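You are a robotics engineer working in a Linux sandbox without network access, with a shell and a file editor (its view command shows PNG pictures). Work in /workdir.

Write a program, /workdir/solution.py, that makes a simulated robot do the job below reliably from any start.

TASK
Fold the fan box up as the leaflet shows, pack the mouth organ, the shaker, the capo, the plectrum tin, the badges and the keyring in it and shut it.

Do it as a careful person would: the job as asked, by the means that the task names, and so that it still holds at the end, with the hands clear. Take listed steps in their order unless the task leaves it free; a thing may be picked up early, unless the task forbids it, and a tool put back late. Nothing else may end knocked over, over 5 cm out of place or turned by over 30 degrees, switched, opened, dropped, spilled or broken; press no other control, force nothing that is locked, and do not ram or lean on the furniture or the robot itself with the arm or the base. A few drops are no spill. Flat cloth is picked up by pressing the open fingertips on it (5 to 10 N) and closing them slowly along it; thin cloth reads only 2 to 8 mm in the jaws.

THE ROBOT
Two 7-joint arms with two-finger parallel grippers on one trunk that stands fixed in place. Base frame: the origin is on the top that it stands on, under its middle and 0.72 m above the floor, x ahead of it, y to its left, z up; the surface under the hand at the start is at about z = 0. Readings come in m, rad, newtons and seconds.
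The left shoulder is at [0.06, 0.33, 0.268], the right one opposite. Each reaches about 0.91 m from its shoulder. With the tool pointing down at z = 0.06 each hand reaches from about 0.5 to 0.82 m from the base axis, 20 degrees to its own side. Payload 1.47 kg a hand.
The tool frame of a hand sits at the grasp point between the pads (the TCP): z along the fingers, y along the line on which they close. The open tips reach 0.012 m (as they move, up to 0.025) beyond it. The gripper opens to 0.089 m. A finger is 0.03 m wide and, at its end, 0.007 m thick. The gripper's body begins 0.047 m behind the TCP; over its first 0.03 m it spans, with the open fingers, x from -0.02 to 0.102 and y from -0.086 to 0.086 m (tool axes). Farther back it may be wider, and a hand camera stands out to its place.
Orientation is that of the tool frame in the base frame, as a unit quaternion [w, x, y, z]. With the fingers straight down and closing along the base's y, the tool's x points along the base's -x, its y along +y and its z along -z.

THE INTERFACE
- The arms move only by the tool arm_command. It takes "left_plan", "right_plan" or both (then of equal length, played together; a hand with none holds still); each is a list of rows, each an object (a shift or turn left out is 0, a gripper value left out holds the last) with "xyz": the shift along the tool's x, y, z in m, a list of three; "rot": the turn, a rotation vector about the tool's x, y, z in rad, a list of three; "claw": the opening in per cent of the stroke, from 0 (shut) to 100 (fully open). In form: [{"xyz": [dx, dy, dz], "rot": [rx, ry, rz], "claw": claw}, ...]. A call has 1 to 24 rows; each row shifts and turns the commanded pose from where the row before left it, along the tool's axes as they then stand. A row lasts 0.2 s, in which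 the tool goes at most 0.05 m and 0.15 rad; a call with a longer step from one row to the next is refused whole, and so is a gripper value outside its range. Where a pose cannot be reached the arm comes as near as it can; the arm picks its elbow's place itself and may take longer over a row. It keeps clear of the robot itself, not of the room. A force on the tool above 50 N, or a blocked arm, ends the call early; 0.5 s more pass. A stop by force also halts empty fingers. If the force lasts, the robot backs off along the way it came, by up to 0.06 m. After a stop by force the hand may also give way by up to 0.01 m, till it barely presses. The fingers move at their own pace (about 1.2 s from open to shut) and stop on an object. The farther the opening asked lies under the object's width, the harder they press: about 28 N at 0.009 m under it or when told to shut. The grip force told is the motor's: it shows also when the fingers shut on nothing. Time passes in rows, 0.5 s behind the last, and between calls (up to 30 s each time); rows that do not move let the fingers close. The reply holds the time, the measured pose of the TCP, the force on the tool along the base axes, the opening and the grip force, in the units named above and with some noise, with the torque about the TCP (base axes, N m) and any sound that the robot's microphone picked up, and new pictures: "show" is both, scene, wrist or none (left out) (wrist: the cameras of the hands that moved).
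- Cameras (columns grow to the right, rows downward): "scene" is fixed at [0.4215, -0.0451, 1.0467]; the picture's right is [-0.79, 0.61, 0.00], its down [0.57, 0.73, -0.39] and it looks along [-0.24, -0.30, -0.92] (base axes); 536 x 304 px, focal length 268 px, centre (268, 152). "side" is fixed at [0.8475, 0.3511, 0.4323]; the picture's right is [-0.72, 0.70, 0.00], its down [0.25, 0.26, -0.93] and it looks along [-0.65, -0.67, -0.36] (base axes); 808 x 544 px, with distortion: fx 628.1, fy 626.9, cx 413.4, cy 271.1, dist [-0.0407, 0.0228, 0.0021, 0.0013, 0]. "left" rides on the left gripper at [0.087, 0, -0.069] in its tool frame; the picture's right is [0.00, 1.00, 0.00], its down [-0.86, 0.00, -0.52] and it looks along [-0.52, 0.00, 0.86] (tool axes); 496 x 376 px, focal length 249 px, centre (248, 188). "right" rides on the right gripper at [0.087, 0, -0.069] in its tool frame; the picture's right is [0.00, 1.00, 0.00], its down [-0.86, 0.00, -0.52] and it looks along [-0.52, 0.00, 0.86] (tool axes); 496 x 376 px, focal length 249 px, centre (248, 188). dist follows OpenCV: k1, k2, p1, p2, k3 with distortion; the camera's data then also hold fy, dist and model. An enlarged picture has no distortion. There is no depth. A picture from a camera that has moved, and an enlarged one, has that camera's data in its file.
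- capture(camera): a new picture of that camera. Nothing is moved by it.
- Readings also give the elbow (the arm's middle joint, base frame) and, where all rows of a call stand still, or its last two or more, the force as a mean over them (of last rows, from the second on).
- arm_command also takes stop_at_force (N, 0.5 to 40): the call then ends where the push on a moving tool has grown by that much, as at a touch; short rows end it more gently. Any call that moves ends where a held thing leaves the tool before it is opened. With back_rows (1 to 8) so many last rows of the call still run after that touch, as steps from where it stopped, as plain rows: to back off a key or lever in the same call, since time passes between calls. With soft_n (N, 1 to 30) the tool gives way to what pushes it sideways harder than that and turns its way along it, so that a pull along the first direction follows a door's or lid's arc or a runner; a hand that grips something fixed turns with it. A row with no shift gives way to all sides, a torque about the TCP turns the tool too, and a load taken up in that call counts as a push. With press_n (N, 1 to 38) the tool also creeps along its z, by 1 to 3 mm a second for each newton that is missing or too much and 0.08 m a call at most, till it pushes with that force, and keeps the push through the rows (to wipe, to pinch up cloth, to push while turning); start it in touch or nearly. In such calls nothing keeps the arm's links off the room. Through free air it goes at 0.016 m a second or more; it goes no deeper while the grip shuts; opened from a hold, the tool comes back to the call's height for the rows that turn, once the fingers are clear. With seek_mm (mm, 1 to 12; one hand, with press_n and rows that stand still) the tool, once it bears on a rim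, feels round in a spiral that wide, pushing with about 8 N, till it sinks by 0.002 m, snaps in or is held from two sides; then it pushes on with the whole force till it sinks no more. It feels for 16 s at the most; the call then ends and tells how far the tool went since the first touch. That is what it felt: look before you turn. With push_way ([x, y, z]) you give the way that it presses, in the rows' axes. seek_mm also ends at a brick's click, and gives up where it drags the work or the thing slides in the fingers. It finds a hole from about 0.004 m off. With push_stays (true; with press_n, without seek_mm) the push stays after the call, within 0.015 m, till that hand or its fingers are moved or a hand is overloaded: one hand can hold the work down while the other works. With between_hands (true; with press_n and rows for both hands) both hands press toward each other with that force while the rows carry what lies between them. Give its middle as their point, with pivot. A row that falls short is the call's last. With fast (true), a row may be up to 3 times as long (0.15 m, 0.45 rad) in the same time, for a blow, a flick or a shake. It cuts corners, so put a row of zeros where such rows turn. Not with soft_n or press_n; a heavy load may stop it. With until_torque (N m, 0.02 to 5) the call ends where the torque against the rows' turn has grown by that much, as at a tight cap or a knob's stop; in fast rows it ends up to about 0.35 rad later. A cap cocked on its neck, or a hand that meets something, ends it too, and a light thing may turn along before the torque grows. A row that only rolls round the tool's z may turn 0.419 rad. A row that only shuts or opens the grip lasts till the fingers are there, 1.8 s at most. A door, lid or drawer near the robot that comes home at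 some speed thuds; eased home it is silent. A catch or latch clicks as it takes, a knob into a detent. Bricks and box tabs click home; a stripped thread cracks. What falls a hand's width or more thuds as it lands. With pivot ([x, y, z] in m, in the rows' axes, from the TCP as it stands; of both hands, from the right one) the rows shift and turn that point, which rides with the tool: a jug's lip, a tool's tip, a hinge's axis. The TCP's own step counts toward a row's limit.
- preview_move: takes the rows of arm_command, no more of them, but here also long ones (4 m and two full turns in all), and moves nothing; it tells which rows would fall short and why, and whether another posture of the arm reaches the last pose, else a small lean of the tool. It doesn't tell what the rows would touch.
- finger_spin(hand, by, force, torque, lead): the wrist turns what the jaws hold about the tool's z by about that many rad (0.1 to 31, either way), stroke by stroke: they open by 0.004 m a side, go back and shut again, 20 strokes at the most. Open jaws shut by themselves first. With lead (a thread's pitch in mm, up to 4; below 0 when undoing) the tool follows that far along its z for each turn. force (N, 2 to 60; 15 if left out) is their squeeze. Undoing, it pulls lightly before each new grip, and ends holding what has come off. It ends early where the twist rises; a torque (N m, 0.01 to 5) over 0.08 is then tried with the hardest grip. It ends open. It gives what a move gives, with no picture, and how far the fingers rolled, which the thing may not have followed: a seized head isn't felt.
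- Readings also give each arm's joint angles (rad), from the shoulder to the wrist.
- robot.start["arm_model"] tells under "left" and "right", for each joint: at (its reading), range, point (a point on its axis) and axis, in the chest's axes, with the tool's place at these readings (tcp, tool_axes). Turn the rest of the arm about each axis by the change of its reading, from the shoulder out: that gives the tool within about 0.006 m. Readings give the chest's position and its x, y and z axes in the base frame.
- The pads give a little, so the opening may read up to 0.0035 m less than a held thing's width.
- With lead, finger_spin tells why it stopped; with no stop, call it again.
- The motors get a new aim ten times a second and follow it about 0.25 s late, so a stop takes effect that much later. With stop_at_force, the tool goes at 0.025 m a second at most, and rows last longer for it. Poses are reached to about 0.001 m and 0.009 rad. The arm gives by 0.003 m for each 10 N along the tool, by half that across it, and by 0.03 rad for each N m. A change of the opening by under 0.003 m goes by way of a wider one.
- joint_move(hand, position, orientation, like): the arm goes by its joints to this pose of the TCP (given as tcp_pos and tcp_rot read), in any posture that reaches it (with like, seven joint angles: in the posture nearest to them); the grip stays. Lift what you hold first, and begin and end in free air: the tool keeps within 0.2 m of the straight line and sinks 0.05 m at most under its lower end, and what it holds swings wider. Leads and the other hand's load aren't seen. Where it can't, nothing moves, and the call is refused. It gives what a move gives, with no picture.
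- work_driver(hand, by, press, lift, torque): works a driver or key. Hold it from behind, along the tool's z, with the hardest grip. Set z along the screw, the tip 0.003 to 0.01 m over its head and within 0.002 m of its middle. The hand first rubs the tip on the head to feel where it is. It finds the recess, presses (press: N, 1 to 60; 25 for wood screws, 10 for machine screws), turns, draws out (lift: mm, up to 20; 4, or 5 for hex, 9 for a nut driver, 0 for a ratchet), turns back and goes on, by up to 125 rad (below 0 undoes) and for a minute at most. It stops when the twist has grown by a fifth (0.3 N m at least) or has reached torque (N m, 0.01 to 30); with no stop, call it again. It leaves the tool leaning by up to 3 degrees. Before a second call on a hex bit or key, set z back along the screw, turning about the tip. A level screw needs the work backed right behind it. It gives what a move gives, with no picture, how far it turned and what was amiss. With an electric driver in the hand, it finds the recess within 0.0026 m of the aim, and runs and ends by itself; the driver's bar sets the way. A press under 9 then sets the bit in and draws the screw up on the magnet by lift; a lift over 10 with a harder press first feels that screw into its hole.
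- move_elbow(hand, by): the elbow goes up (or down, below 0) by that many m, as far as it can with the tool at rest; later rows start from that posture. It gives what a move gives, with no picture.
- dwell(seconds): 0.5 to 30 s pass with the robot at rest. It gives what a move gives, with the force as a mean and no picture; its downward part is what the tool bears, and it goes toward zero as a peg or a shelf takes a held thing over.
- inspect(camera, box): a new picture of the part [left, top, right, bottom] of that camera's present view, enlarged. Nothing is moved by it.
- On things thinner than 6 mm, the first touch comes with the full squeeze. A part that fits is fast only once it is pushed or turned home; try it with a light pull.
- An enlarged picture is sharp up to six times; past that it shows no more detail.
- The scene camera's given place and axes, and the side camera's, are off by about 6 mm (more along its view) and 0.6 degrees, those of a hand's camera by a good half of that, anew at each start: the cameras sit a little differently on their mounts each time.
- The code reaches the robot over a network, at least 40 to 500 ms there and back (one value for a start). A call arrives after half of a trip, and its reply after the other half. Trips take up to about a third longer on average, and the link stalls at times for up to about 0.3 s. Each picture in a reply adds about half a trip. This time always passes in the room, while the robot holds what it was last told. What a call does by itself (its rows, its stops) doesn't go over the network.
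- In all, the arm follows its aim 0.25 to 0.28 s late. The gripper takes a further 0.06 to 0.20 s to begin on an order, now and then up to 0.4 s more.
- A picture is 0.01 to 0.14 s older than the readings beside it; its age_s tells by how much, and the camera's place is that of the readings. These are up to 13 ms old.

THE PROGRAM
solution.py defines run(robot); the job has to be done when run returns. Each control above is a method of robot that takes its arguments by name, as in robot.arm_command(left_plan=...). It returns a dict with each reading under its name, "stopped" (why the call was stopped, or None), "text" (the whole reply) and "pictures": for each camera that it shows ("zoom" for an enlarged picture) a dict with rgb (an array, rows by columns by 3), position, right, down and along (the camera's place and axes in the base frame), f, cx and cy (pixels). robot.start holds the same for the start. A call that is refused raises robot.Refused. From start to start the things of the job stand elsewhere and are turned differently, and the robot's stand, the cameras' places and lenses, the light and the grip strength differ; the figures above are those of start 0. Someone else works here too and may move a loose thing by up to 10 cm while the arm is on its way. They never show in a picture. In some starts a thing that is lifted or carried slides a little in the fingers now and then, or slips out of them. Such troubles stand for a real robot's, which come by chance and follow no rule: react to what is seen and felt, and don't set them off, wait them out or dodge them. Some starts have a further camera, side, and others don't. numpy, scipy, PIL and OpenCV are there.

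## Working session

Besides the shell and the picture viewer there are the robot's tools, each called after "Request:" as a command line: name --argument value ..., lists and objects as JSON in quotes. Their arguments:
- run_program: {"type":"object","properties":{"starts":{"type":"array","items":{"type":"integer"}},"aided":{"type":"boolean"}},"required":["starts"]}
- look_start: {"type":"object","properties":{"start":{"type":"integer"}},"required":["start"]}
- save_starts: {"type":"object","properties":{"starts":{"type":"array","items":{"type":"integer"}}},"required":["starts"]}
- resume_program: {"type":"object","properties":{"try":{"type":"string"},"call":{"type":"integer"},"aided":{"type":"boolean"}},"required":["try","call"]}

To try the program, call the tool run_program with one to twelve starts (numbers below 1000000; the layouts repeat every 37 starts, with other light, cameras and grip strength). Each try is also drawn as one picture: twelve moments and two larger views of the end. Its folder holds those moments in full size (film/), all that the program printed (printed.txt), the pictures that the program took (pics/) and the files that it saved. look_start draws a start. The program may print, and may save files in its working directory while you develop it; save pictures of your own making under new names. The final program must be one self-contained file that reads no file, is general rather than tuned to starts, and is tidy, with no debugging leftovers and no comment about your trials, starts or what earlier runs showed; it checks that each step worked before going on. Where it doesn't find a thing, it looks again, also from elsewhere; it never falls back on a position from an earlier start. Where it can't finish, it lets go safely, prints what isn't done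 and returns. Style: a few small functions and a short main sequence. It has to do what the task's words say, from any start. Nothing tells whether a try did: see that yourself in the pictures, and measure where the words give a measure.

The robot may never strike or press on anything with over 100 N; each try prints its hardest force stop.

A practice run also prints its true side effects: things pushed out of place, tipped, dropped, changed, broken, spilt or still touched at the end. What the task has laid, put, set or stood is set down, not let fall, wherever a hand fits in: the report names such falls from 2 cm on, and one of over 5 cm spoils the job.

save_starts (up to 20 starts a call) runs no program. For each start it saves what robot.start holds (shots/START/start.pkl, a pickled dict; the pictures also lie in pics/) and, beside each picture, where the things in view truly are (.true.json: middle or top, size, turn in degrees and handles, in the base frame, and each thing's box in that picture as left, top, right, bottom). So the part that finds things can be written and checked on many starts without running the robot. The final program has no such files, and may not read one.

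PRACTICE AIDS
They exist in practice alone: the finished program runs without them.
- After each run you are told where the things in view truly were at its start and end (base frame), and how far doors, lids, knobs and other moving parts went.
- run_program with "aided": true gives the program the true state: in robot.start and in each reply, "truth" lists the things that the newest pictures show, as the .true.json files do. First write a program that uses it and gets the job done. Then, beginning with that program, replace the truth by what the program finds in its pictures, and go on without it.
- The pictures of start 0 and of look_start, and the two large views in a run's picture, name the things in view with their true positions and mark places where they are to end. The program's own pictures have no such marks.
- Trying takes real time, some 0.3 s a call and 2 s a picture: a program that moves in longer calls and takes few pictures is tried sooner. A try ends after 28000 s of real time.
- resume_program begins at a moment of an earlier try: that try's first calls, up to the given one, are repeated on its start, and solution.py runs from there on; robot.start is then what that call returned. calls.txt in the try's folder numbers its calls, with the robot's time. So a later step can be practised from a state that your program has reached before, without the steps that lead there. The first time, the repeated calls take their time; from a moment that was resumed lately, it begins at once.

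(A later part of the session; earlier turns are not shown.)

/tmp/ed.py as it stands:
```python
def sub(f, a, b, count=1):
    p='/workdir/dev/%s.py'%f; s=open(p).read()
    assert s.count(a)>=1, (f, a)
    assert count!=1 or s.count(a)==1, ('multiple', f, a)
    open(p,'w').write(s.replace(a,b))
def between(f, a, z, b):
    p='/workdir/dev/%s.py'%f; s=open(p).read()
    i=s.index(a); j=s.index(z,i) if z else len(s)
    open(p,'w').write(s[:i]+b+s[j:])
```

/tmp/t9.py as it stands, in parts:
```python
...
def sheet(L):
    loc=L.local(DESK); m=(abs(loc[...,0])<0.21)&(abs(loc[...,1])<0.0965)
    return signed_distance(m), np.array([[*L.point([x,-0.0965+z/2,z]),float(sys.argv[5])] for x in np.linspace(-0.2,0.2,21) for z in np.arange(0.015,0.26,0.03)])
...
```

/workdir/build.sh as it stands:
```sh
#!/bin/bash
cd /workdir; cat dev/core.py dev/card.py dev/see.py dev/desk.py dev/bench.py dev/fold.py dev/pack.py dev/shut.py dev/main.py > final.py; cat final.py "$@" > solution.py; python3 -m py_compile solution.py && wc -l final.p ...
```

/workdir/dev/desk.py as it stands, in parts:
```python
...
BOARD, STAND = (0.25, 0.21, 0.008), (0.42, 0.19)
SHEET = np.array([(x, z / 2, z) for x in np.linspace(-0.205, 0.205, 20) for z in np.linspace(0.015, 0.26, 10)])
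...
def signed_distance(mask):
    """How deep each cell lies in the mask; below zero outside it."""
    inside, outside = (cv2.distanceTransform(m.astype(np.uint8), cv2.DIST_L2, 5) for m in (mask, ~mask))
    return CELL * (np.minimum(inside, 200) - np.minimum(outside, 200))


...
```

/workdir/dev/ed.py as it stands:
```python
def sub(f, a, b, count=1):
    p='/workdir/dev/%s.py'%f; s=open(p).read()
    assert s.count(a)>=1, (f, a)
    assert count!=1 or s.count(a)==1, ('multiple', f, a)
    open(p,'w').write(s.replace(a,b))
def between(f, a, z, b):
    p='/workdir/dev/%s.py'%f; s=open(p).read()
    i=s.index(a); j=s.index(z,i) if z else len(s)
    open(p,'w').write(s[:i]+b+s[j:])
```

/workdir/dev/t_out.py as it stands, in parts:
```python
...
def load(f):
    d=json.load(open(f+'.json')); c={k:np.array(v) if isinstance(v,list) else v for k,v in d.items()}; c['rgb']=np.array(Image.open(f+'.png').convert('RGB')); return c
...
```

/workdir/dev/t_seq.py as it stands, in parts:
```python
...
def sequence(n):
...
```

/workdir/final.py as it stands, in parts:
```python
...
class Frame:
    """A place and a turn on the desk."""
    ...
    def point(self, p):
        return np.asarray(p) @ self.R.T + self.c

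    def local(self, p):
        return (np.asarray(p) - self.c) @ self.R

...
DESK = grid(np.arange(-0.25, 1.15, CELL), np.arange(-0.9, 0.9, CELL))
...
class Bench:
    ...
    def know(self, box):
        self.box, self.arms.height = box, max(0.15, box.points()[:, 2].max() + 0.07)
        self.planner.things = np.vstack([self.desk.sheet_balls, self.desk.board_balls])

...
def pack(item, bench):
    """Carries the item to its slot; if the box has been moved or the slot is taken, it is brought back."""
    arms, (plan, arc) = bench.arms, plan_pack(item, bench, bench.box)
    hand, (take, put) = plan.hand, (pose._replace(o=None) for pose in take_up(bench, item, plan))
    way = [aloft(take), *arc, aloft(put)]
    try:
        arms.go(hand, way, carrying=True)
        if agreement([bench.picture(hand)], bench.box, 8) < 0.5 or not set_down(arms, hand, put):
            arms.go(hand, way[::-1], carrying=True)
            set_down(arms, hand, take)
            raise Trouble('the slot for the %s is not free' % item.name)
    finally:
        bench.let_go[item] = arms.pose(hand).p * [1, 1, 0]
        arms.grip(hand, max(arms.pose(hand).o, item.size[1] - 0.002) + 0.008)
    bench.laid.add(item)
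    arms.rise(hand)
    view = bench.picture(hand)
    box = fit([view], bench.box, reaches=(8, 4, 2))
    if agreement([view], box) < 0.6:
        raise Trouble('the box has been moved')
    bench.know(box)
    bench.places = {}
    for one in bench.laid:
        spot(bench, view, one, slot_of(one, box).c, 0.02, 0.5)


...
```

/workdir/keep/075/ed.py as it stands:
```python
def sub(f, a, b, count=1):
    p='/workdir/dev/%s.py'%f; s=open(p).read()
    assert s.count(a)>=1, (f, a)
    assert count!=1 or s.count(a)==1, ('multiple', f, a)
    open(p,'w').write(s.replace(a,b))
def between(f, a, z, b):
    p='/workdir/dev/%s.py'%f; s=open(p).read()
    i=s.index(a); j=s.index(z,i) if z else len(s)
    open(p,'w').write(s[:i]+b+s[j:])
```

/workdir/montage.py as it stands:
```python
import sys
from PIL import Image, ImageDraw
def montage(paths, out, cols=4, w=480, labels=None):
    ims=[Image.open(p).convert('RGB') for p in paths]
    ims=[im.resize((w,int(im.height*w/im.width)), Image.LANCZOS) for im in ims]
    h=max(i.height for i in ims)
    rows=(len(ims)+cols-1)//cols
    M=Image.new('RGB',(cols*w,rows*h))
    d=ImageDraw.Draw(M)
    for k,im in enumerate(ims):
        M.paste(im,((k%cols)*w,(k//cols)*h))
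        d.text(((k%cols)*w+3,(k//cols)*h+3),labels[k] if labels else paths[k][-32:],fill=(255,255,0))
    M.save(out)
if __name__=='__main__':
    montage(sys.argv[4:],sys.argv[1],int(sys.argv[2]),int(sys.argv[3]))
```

```bash
cd /workdir && cat dev/seqnew.py; cat dev/t_top.py; OMP_NUM_THREADS=1 python3 dev/t_top.py 075_start66; ls runs/075_start66/film
```

```text
exec(open('/workdir/dev/t_top.py').read().split("if __name__")[0])
def bench_of(n):
    run=os.path.basename([r for r in sorted(glob.glob('/workdir/runs/0[7-9][0-9]_start%d'%n)) if os.path.exists(r+'/calls.txt')][-1])
    b,views=survey_views(run); b.desk=Desk(views,b.box); b.know(b.box)
    for it in ITEMS: b.places[it]=max((find_item(v,b.desk,it,b.desk.middle_of_board,0.15,0.008) for v in views[:4]+views[8:]),key=lambda s:s[0])[1]
    return b
if __name__=='__main__':
    for n in sys.argv[1:]: sequence(int(n))
exec(open('/workdir/dev/t_state.py').read())
import warnings; warnings.simplefilter('ignore'); np.set_printoptions(precision=3,suppress=True)
def survey_views(run):
    first=int(os.path.basename(sorted(glob.glob('/workdir/runs/%s/*_state.pkl'%run))[0])[:4])
    b=bench_at(run,first); files=pic_files(run); views=[view_of(run,n,b) for n in files if n<=first]
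    for h in HANDS:
        mine=[v for v,f in zip(views,files.values()) if h in f]; c=colour_cast([v for v in mine if v in views[:8]],b.box)
        for v in mine: v.lens.cast[:]=c
    return b,views
def mosaic(b,views,desk):
    ims=[]
    for v in views:
        px=v.project(DESK); im=sample(v.picture['rgb'],px).astype(float); im[~v.sees(px)]=np.nan; ims.append(im)
    im=np.nan_to_num(np.nanmedian(ims,0)).astype(np.uint8)
    im[abs(desk.top)<0.006]=(255,255,0); im[abs(desk.taken)<0.006]=(255,0,255)
    for p in desk.sheet_balls: 
        i,j=np.round((p[:2]-DESK[0,0,:2])/CELL).astype(int); im[min(i,len(im)-1),j]=(0,0,255)
    light=wood_light(views)[1]; l=np.dstack([light.clip(0,255)]*3).astype(np.uint8); l[abs(desk.top)<0.006]=(255,255,0)
    return np.hstack([im[::-1,::-1,::-1],l[::-1,::-1,::-1]])[20:]
if __name__=='__main__':
    fs=[]
    for run in sys.argv[1:]:
        b,views=survey_views(run); d=Desk(views,b.box); fs.append('/tmp/top_%s.png'%run); cv2.imwrite(fs[-1],mosaic(b,views,d)); p=DESK[d.top>0]; print(run,p.min(0)[:2],p.max(0)[:2],views[0].lens.cast,views[2].lens.cast)
    os.system('python3 /workdir/montage.py /tmp/m.png 2 720 '+' '.join(fs))
075_start66 [-0.195 -0.44 ] [0.67  0.815] [ 0.049 -0.025] [ 0.044 -0.012]
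00_0s.png
01_18s.png
02_39s.png
03_59s.png
04_81s.png
05_100s.png
06_115s.png
07_140s.png
08_170s.png
09_200s.png
10_237s.png
11_276s.png
```

View /workdir/runs/075_start66/film.png

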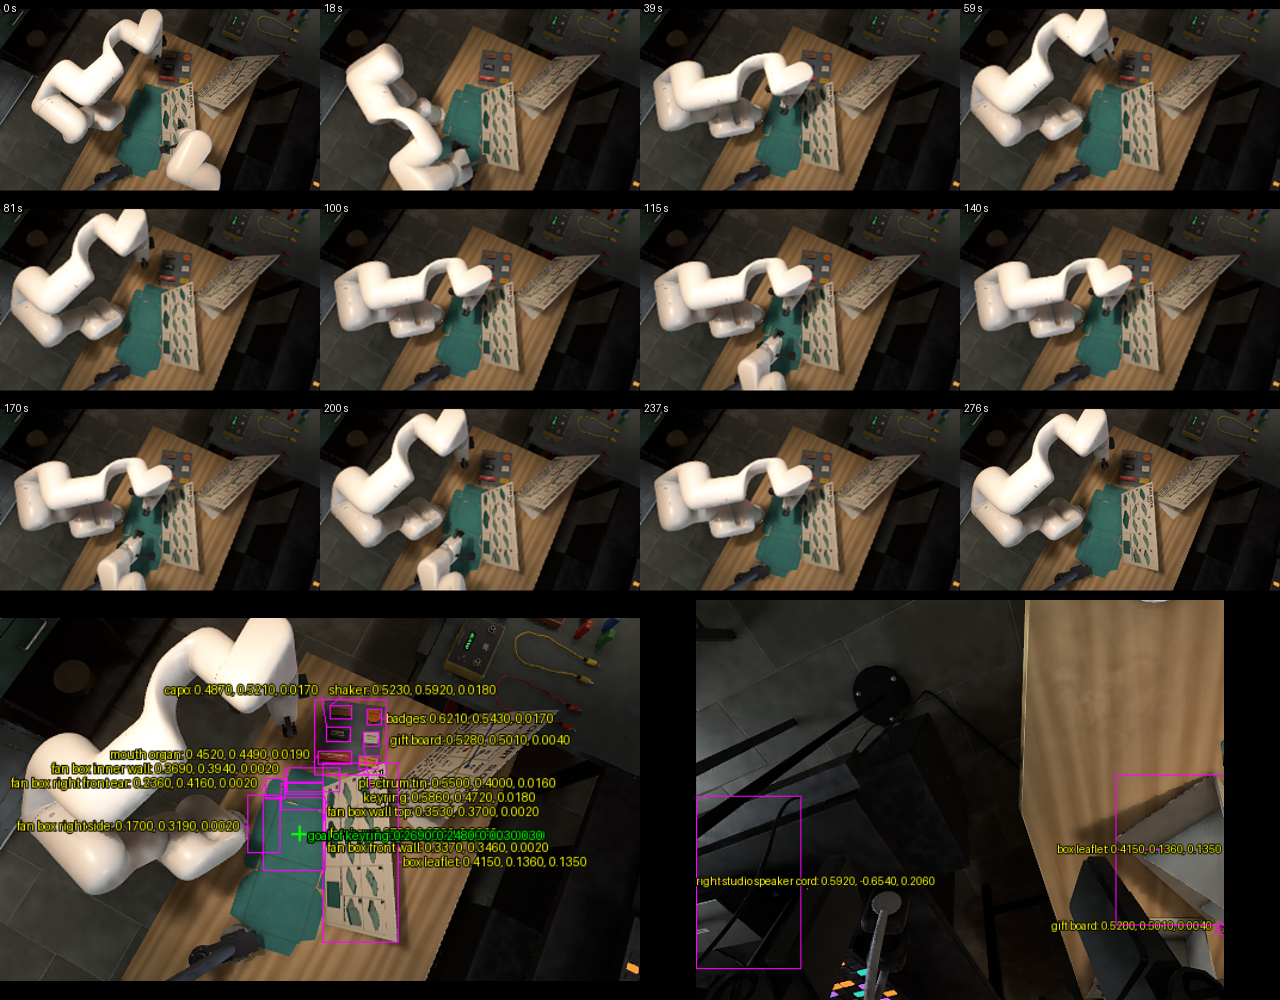

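View /tmp/m.png

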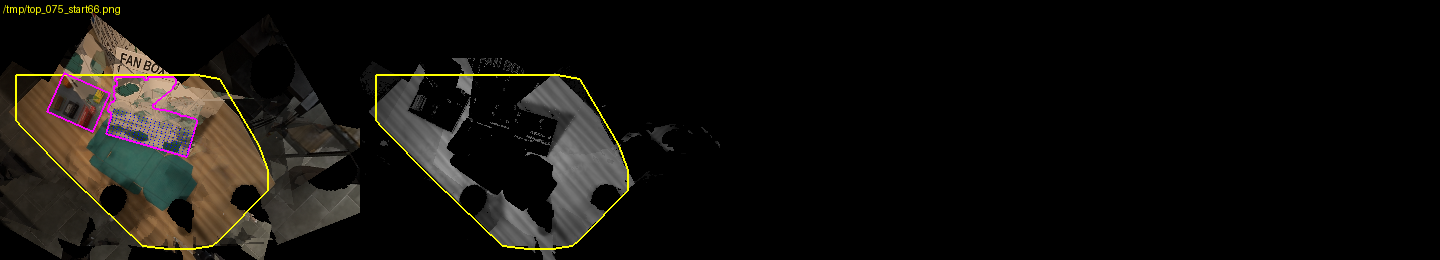

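```bash
cd /workdir && cat dev/t_state.py | head -70; grep -rl "def sequence" dev/*.py; python3 - <<'E'
import json,glob
for f in glob.glob('/workdir/shots/29/**/*.true.json',recursive=True):
    d=json.load(open(f))
    L=d if isinstance(d,list) else d.get('things',d)
    for t in L:
        if 'chart' in str(t) or 'leaflet' in str(t) or 'desk' in str(t.get('name','')): print(f[-25:],t)
E
```

```text
import pickle, glob, types, sys, time, os
exec(open('/workdir/dev/t_seq.py').read().split("if __name__")[0])
def bench_at(run, n):
    start = int(run.split('start')[1])
    st = pickle.load(open('/workdir/shots/%d/start.pkl' % (start if os.path.exists('/workdir/shots/%d' % start) else start % 37 if os.path.exists('/workdir/shots/%d' % (start % 37)) else 1), 'rb'))
    fs = sorted(glob.glob('/workdir/runs/%s/*_state.pkl' % run))
    desk = pickle.load(open(fs[0], 'rb'))['desk']
    s = pickle.load(open([f for f in fs if int(os.path.basename(f)[:4]) <= n][-1], 'rb'))
    bench = Bench(types.SimpleNamespace(start=st)); bench.desk = Desk.__new__(Desk); bench.desk.__dict__.update(desk); bench.desk.across = (X, Y)[np.ptp(DESK[:len(desk["top"])][desk["top"] > 0], axis=0)[:2].argmin()]
    bench.know(Box(*s['box'])); bench.truth = s['truth']; bench.state = s
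    return bench
def draw(bench, name, frames=()):
    d = bench.desk; im = np.zeros(d.top.shape + (3,), np.uint8); im[d.top > 0] = (120, 90, 50); im[d.taken > 0] = (90, 90, 160)
    im = cv2.resize(im, None, fx=3, fy=3, interpolation=cv2.INTER_NEAREST)
    def px(p): return tuple(int(v) for v in ((np.asarray(p) - DESK[0, 0])[[1, 0]] / CELL * 3))
    for p in bench.box.points(): cv2.circle(im, px(p), 1, (0, 200, 200), -1)
    for f in frames:
        for p in bench.box.at(f).points()[::2]: cv2.circle(im, px(p), 1, (255, 255, 0), -1)
    for a in bench.planner.arms.values(): cv2.circle(im, px(a.foot), 36, (255, 255, 255), 1)
    cv2.imwrite(name, im[::-1, ::-1, ::-1])
def pic_files(run):
    """my call number -> picture file"""
    caps = [int(l.split()[0]) for l in open('/workdir/runs/%s/calls.txt' % run) if l.strip().endswith('capture')]
    files = sorted((f for f in glob.glob('/workdir/runs/%s/pics/*.png' % run) if int(os.path.basename(f).split('_')[0]) > 0), key=lambda f: int(os.path.basename(f).split('_')[0]))
    assert len(caps) == len(files), (len(caps), len(files))
    return dict(zip(caps, files))
def view_of(run, n, bench):
    import re
    f = pic_files(run)[n]; hand = f.split('_')[-1][:-4]; j = json.load(open(f[:-4] + '.json'))
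    pic = {k: np.array(v) if isinstance(v, list) else v for k, v in j.items()}; pic['rgb'] = cv2.imread(f)[..., ::-1].copy()
    line = [l for l in open('/workdir/runs/%s/moves.txt' % run) if int(l.split()[0][1:]) <= n][-1]
    o = float(re.findall(r' o(-?[0-9.]+)', line)[hand == 'right'])
    C = np.array([[0, 1, 0], [-0.857, 0, -0.515], [-0.515, 0, 0.857]]); R = np.array([pic['right'], pic['down'], pic['along']]).T @ C
    p = pic['position'] - R @ LENS; local = HAND[:, :3].copy(); local[:4, 1] += o * np.array([0.5, -0.5, 0.37, -0.37])
    balls = np.vstack([MAST, np.c_[p + local @ R.T, HAND[:, 3]]] + [a.column(0.07) for a in bench.planner.arms.values()])
    return View(pic, Lens(*bench.state['lenses'][hand]), balls)

def truth_of(n):
    T = {}
    for f in glob.glob('/workdir/shots/%d/pics/*.true.json' % n):
        j = json.load(open(f))
        for t in (j if isinstance(j, list) else j.get('things', j)): T[t['name']] = t
    return T
def first_bench(n):
    runs = [r for r in sorted(glob.glob('/workdir/runs/0[6-9][0-9]_start%d' % n)) if glob.glob(r + '/00[0-4]?_state.pkl')]
    run = os.path.basename(runs[-1]); first = int(os.path.basename(sorted(glob.glob(runs[-1] + '/*_state.pkl'))[0])[:4])
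    b = bench_at(run, first); T = truth_of(n)
    for it in ITEMS:
        if it.name in T: b.places[it] = Frame(*T[it.name]['centre'][:2], T[it.name]['yaw'])
    return b
dev/t_seq.py
9/pics/000_side.true.json {'name': 'box leaflet', 'centre': [0.415, 0.136, 0.135], 'size': [0.42, 0.193, 0.265], 'yaw': -107.0, 'tilt': 1, 'foot_top_z': [0.0, 0.27], 'box': [367, 181, 568, 362]}
/pics/000_scene.true.json {'name': 'box leaflet', 'centre': [0.415, 0.136, 0.135], 'size': [0.42, 0.193, 0.265], 'yaw': -107.0, 'tilt': 1, 'foot_top_z': [0.0, 0.27], 'box': [77, 109, 246, 224]}
/pics/000_right.true.json {'name': 'box leaflet', 'centre': [0.415, 0.136, 0.135], 'size': [0.42, 0.193, 0.265], 'yaw': -107.0, 'tilt': 1, 'foot_top_z': [0.0, 0.27], 'box': [83, 0, 496, 220]}
9/pics/000_left.true.json {'name': 'box leaflet', 'centre': [0.415, 0.136, 0.135], 'size': [0.42, 0.193, 0.265], 'yaw': -107.0, 'tilt': 1, 'foot_top_z': [0.0, 0.27], 'box': [0, 58, 146, 360]}
```

```bash
cd /workdir && cat dev/t_seq.py; ls runs/075_start66/pics | head -30; python3 montage.py /tmp/m.png 3 496 shots/29/pics/000_{side,scene,right,left}.png $(ls runs/075_start66/pics/*.png | sed -n '13,14p')
```

```text
import pickle, json, glob, types, sys, time
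exec(open('/workdir/final.py').read())
Frame.__repr__ = lambda f: '(%.3f, %.3f, %.0f)' % (f.c[0], f.c[1], f.yaw)
AFTER = {'right side': {'right side': 93, 'right front ear': -42, 'right back ear': -42}, 'left side': {'left side': 93, 'left front ear': -42, 'left back ear': -42},
  **{s + e: {s + e: 85} for s in ('right', 'left') for e in (' front ear', ' back ear')},
  'front wall': {'front wall': 42}, 'inner wall': {'front wall': 42, 'rim': 18, 'inner wall': 46}, 'tabs': {'front wall': 90, 'rim': 85, 'inner wall': 94},
  'right wing': {'right wing': 101}, 'left wing': {'left wing': 101}, 'flap': {'flap': 44}, 'back wall': {'back wall': 35, 'lid': 12}, 'lid': {'back wall': 88, 'lid': 93, 'flap': 87}}
def bench_of(n):
    st = pickle.load(open('/workdir/shots/%d/start.pkl' % n, 'rb'))
    d, b, truth = pickle.load(open('/tmp/desk%d.pkl' % n, 'rb'))
    bench = Bench(types.SimpleNamespace(start=st)); bench.desk = Desk.__new__(Desk); bench.desk.__dict__.update(d)
    bench.know(Box(*b))
    for it in ITEMS:
        t = truth.get(it.name)
        if t: bench.places[it] = Frame(*t['centre'][:2], t['yaw'])
    return bench
def sequence(n):
    bench = bench_of(n); todo = stages(); del todo[17]; out = ['start %d %s' % (n, bench.box)]; t00 = time.time(); slides = 0
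    while todo:
        stage = list(todo.pop(0)); tries = 0; open('/tmp/seq%d.txt' % n, 'w').write(' | '.join(out))
        while stage:
            rooms = sorted([(s.plan(bench, bench.box)[0].room, s) for s in stage], key=lambda r: -r[0]); room, step = rooms[0]
            goal = None
            enough = max(0.01 * 0.6 ** tries, LEAST_ROOM)
            if room <= enough:
                global slide
                got = []; slide = lambda b, way: got.append(way[-1]); t0 = time.time()
                try: bench.make_room([s for _, s in rooms] + sum(todo, []), room)
                except Trouble: got.append(0)
            if room > enough or not got:
                out.append('%s %.3f' % (step.name, room)); stage.remove(step)
                if not (step.name.endswith(('side', 'back ear')) and bench.box[step.name] > 0): bench.know(bench.box.folded(AFTER.get(step.name, {})))
            else:
                goal = got[0]
                out.append('\n   (%.3f) SLIDE %s %.0fs' % (room, goal, time.time() - t0)); tries += 1; slides += 1
                if not goal or tries > 3: out.append('FAIL ' + step.name); stage.remove(step); bench.know(bench.box.folded(AFTER.get(step.name, {})))
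                else: bench.know(bench.box.at(goal))
    print(' | '.join(out), '\n   slides', slides, 'time %.0f' % (time.time() - t00), flush=True)
if __name__ == '__main__':
    for n in sys.argv[1:]: sequence(int(n))
000_left.json
000_left.png
000_right.json
000_right.png
000_scene.json
000_scene.png
000_side.json
000_side.png
009_left.json
009_left.png
012_left.json
012_left.png
017_right.json
017_right.png
020_right.json
020_right.png
025_left.json
025_left.png
026_right.json
026_right.png
031_left.json
031_left.png
032_right.json
032_right.png
034_left.json
034_left.png
043_left.json
043_left.png
044_right.json
044_right.png
```

View /tmp/m.png

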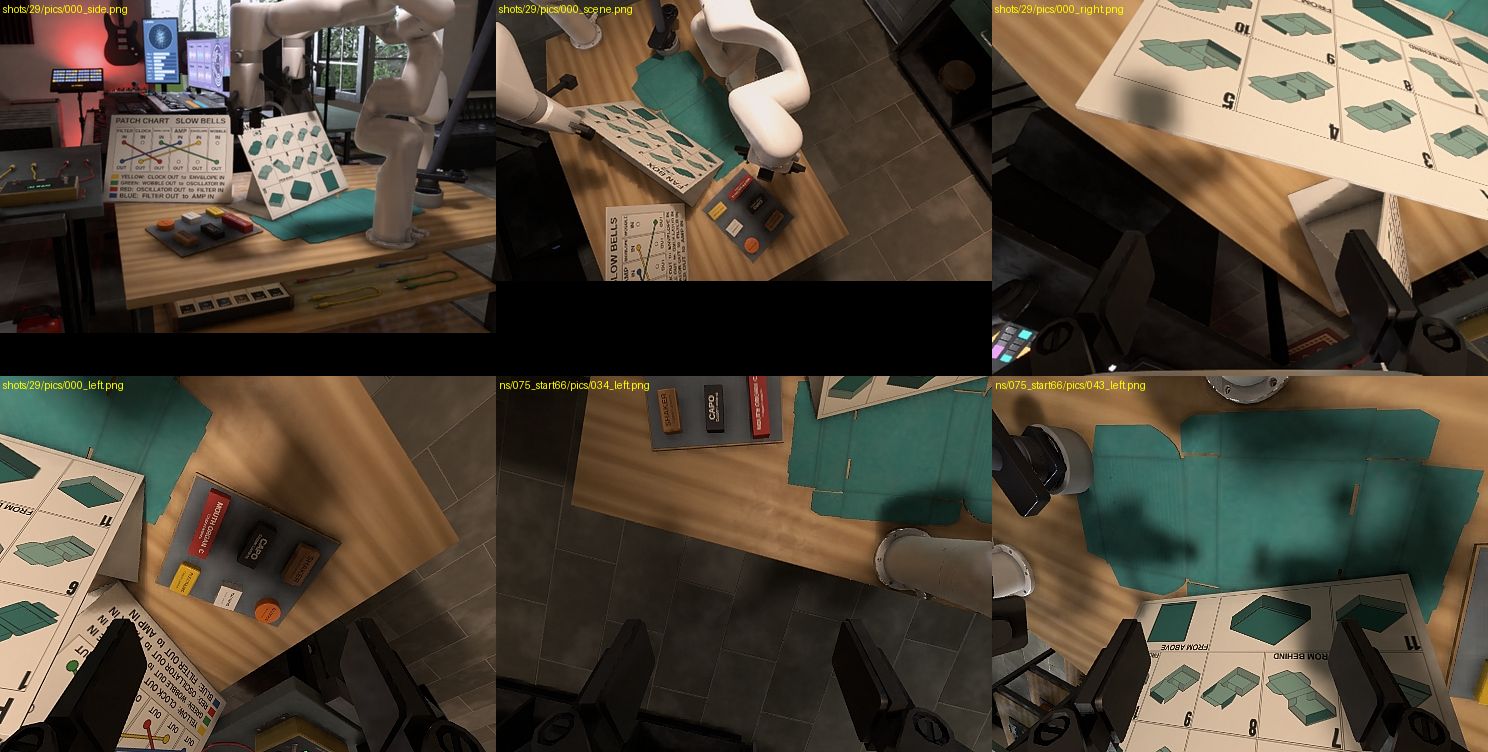

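```bash
cd /workdir && python3 - <<'E'
exec(open('/tmp/ed.py').read())
sub('pack',"bench.box, 8) < 0.5 or","bench.box, 8) < 0.42 or")
E
./build.sh dev/trace.py
cat > dev/t_29.py <<'E'
exec(open('/workdir/dev/seqnew.py').read().split("if __name__=='__main__'")[0])
base=bench_of
x,y,yaw=map(float,sys.argv[2:5])
def bench_of(n):
    b=base(66); d=b.desk; sheet=Frame(x,y,yaw)
    stand=(abs(sheet.local(DESK)[..., :2] - (0, STAND[1] / 2)) < np.array(STAND) / 2).all(2)
    d.taken=signed_distance(stand|(d.board>0)); d.sheet_balls=np.array([[*p,0.017] for p in sheet.point(SHEET)]); b.know(b.box)
    return b
sequence(int(sys.argv[1]))
E
export OMP_NUM_THREADS=1
(nohup sh -c 'timeout 1100 nice python3 dev/t_29.py 101 0.52 0.11 228; timeout 1100 nice python3 dev/t_29.py 103 0.55 0.08 235' > /tmp/e29a.txt 2>&1 &)
(nohup sh -c 'timeout 1100 nice python3 dev/t_29.py 102 0.50 0.08 253; timeout 1100 nice python3 dev/t_29.py 104 0.48 0.03 265' > /tmp/e29b.txt 2>&1 &)
sleep 15; cat /tmp/e29?.txt
```

```text
1752 final.py
```

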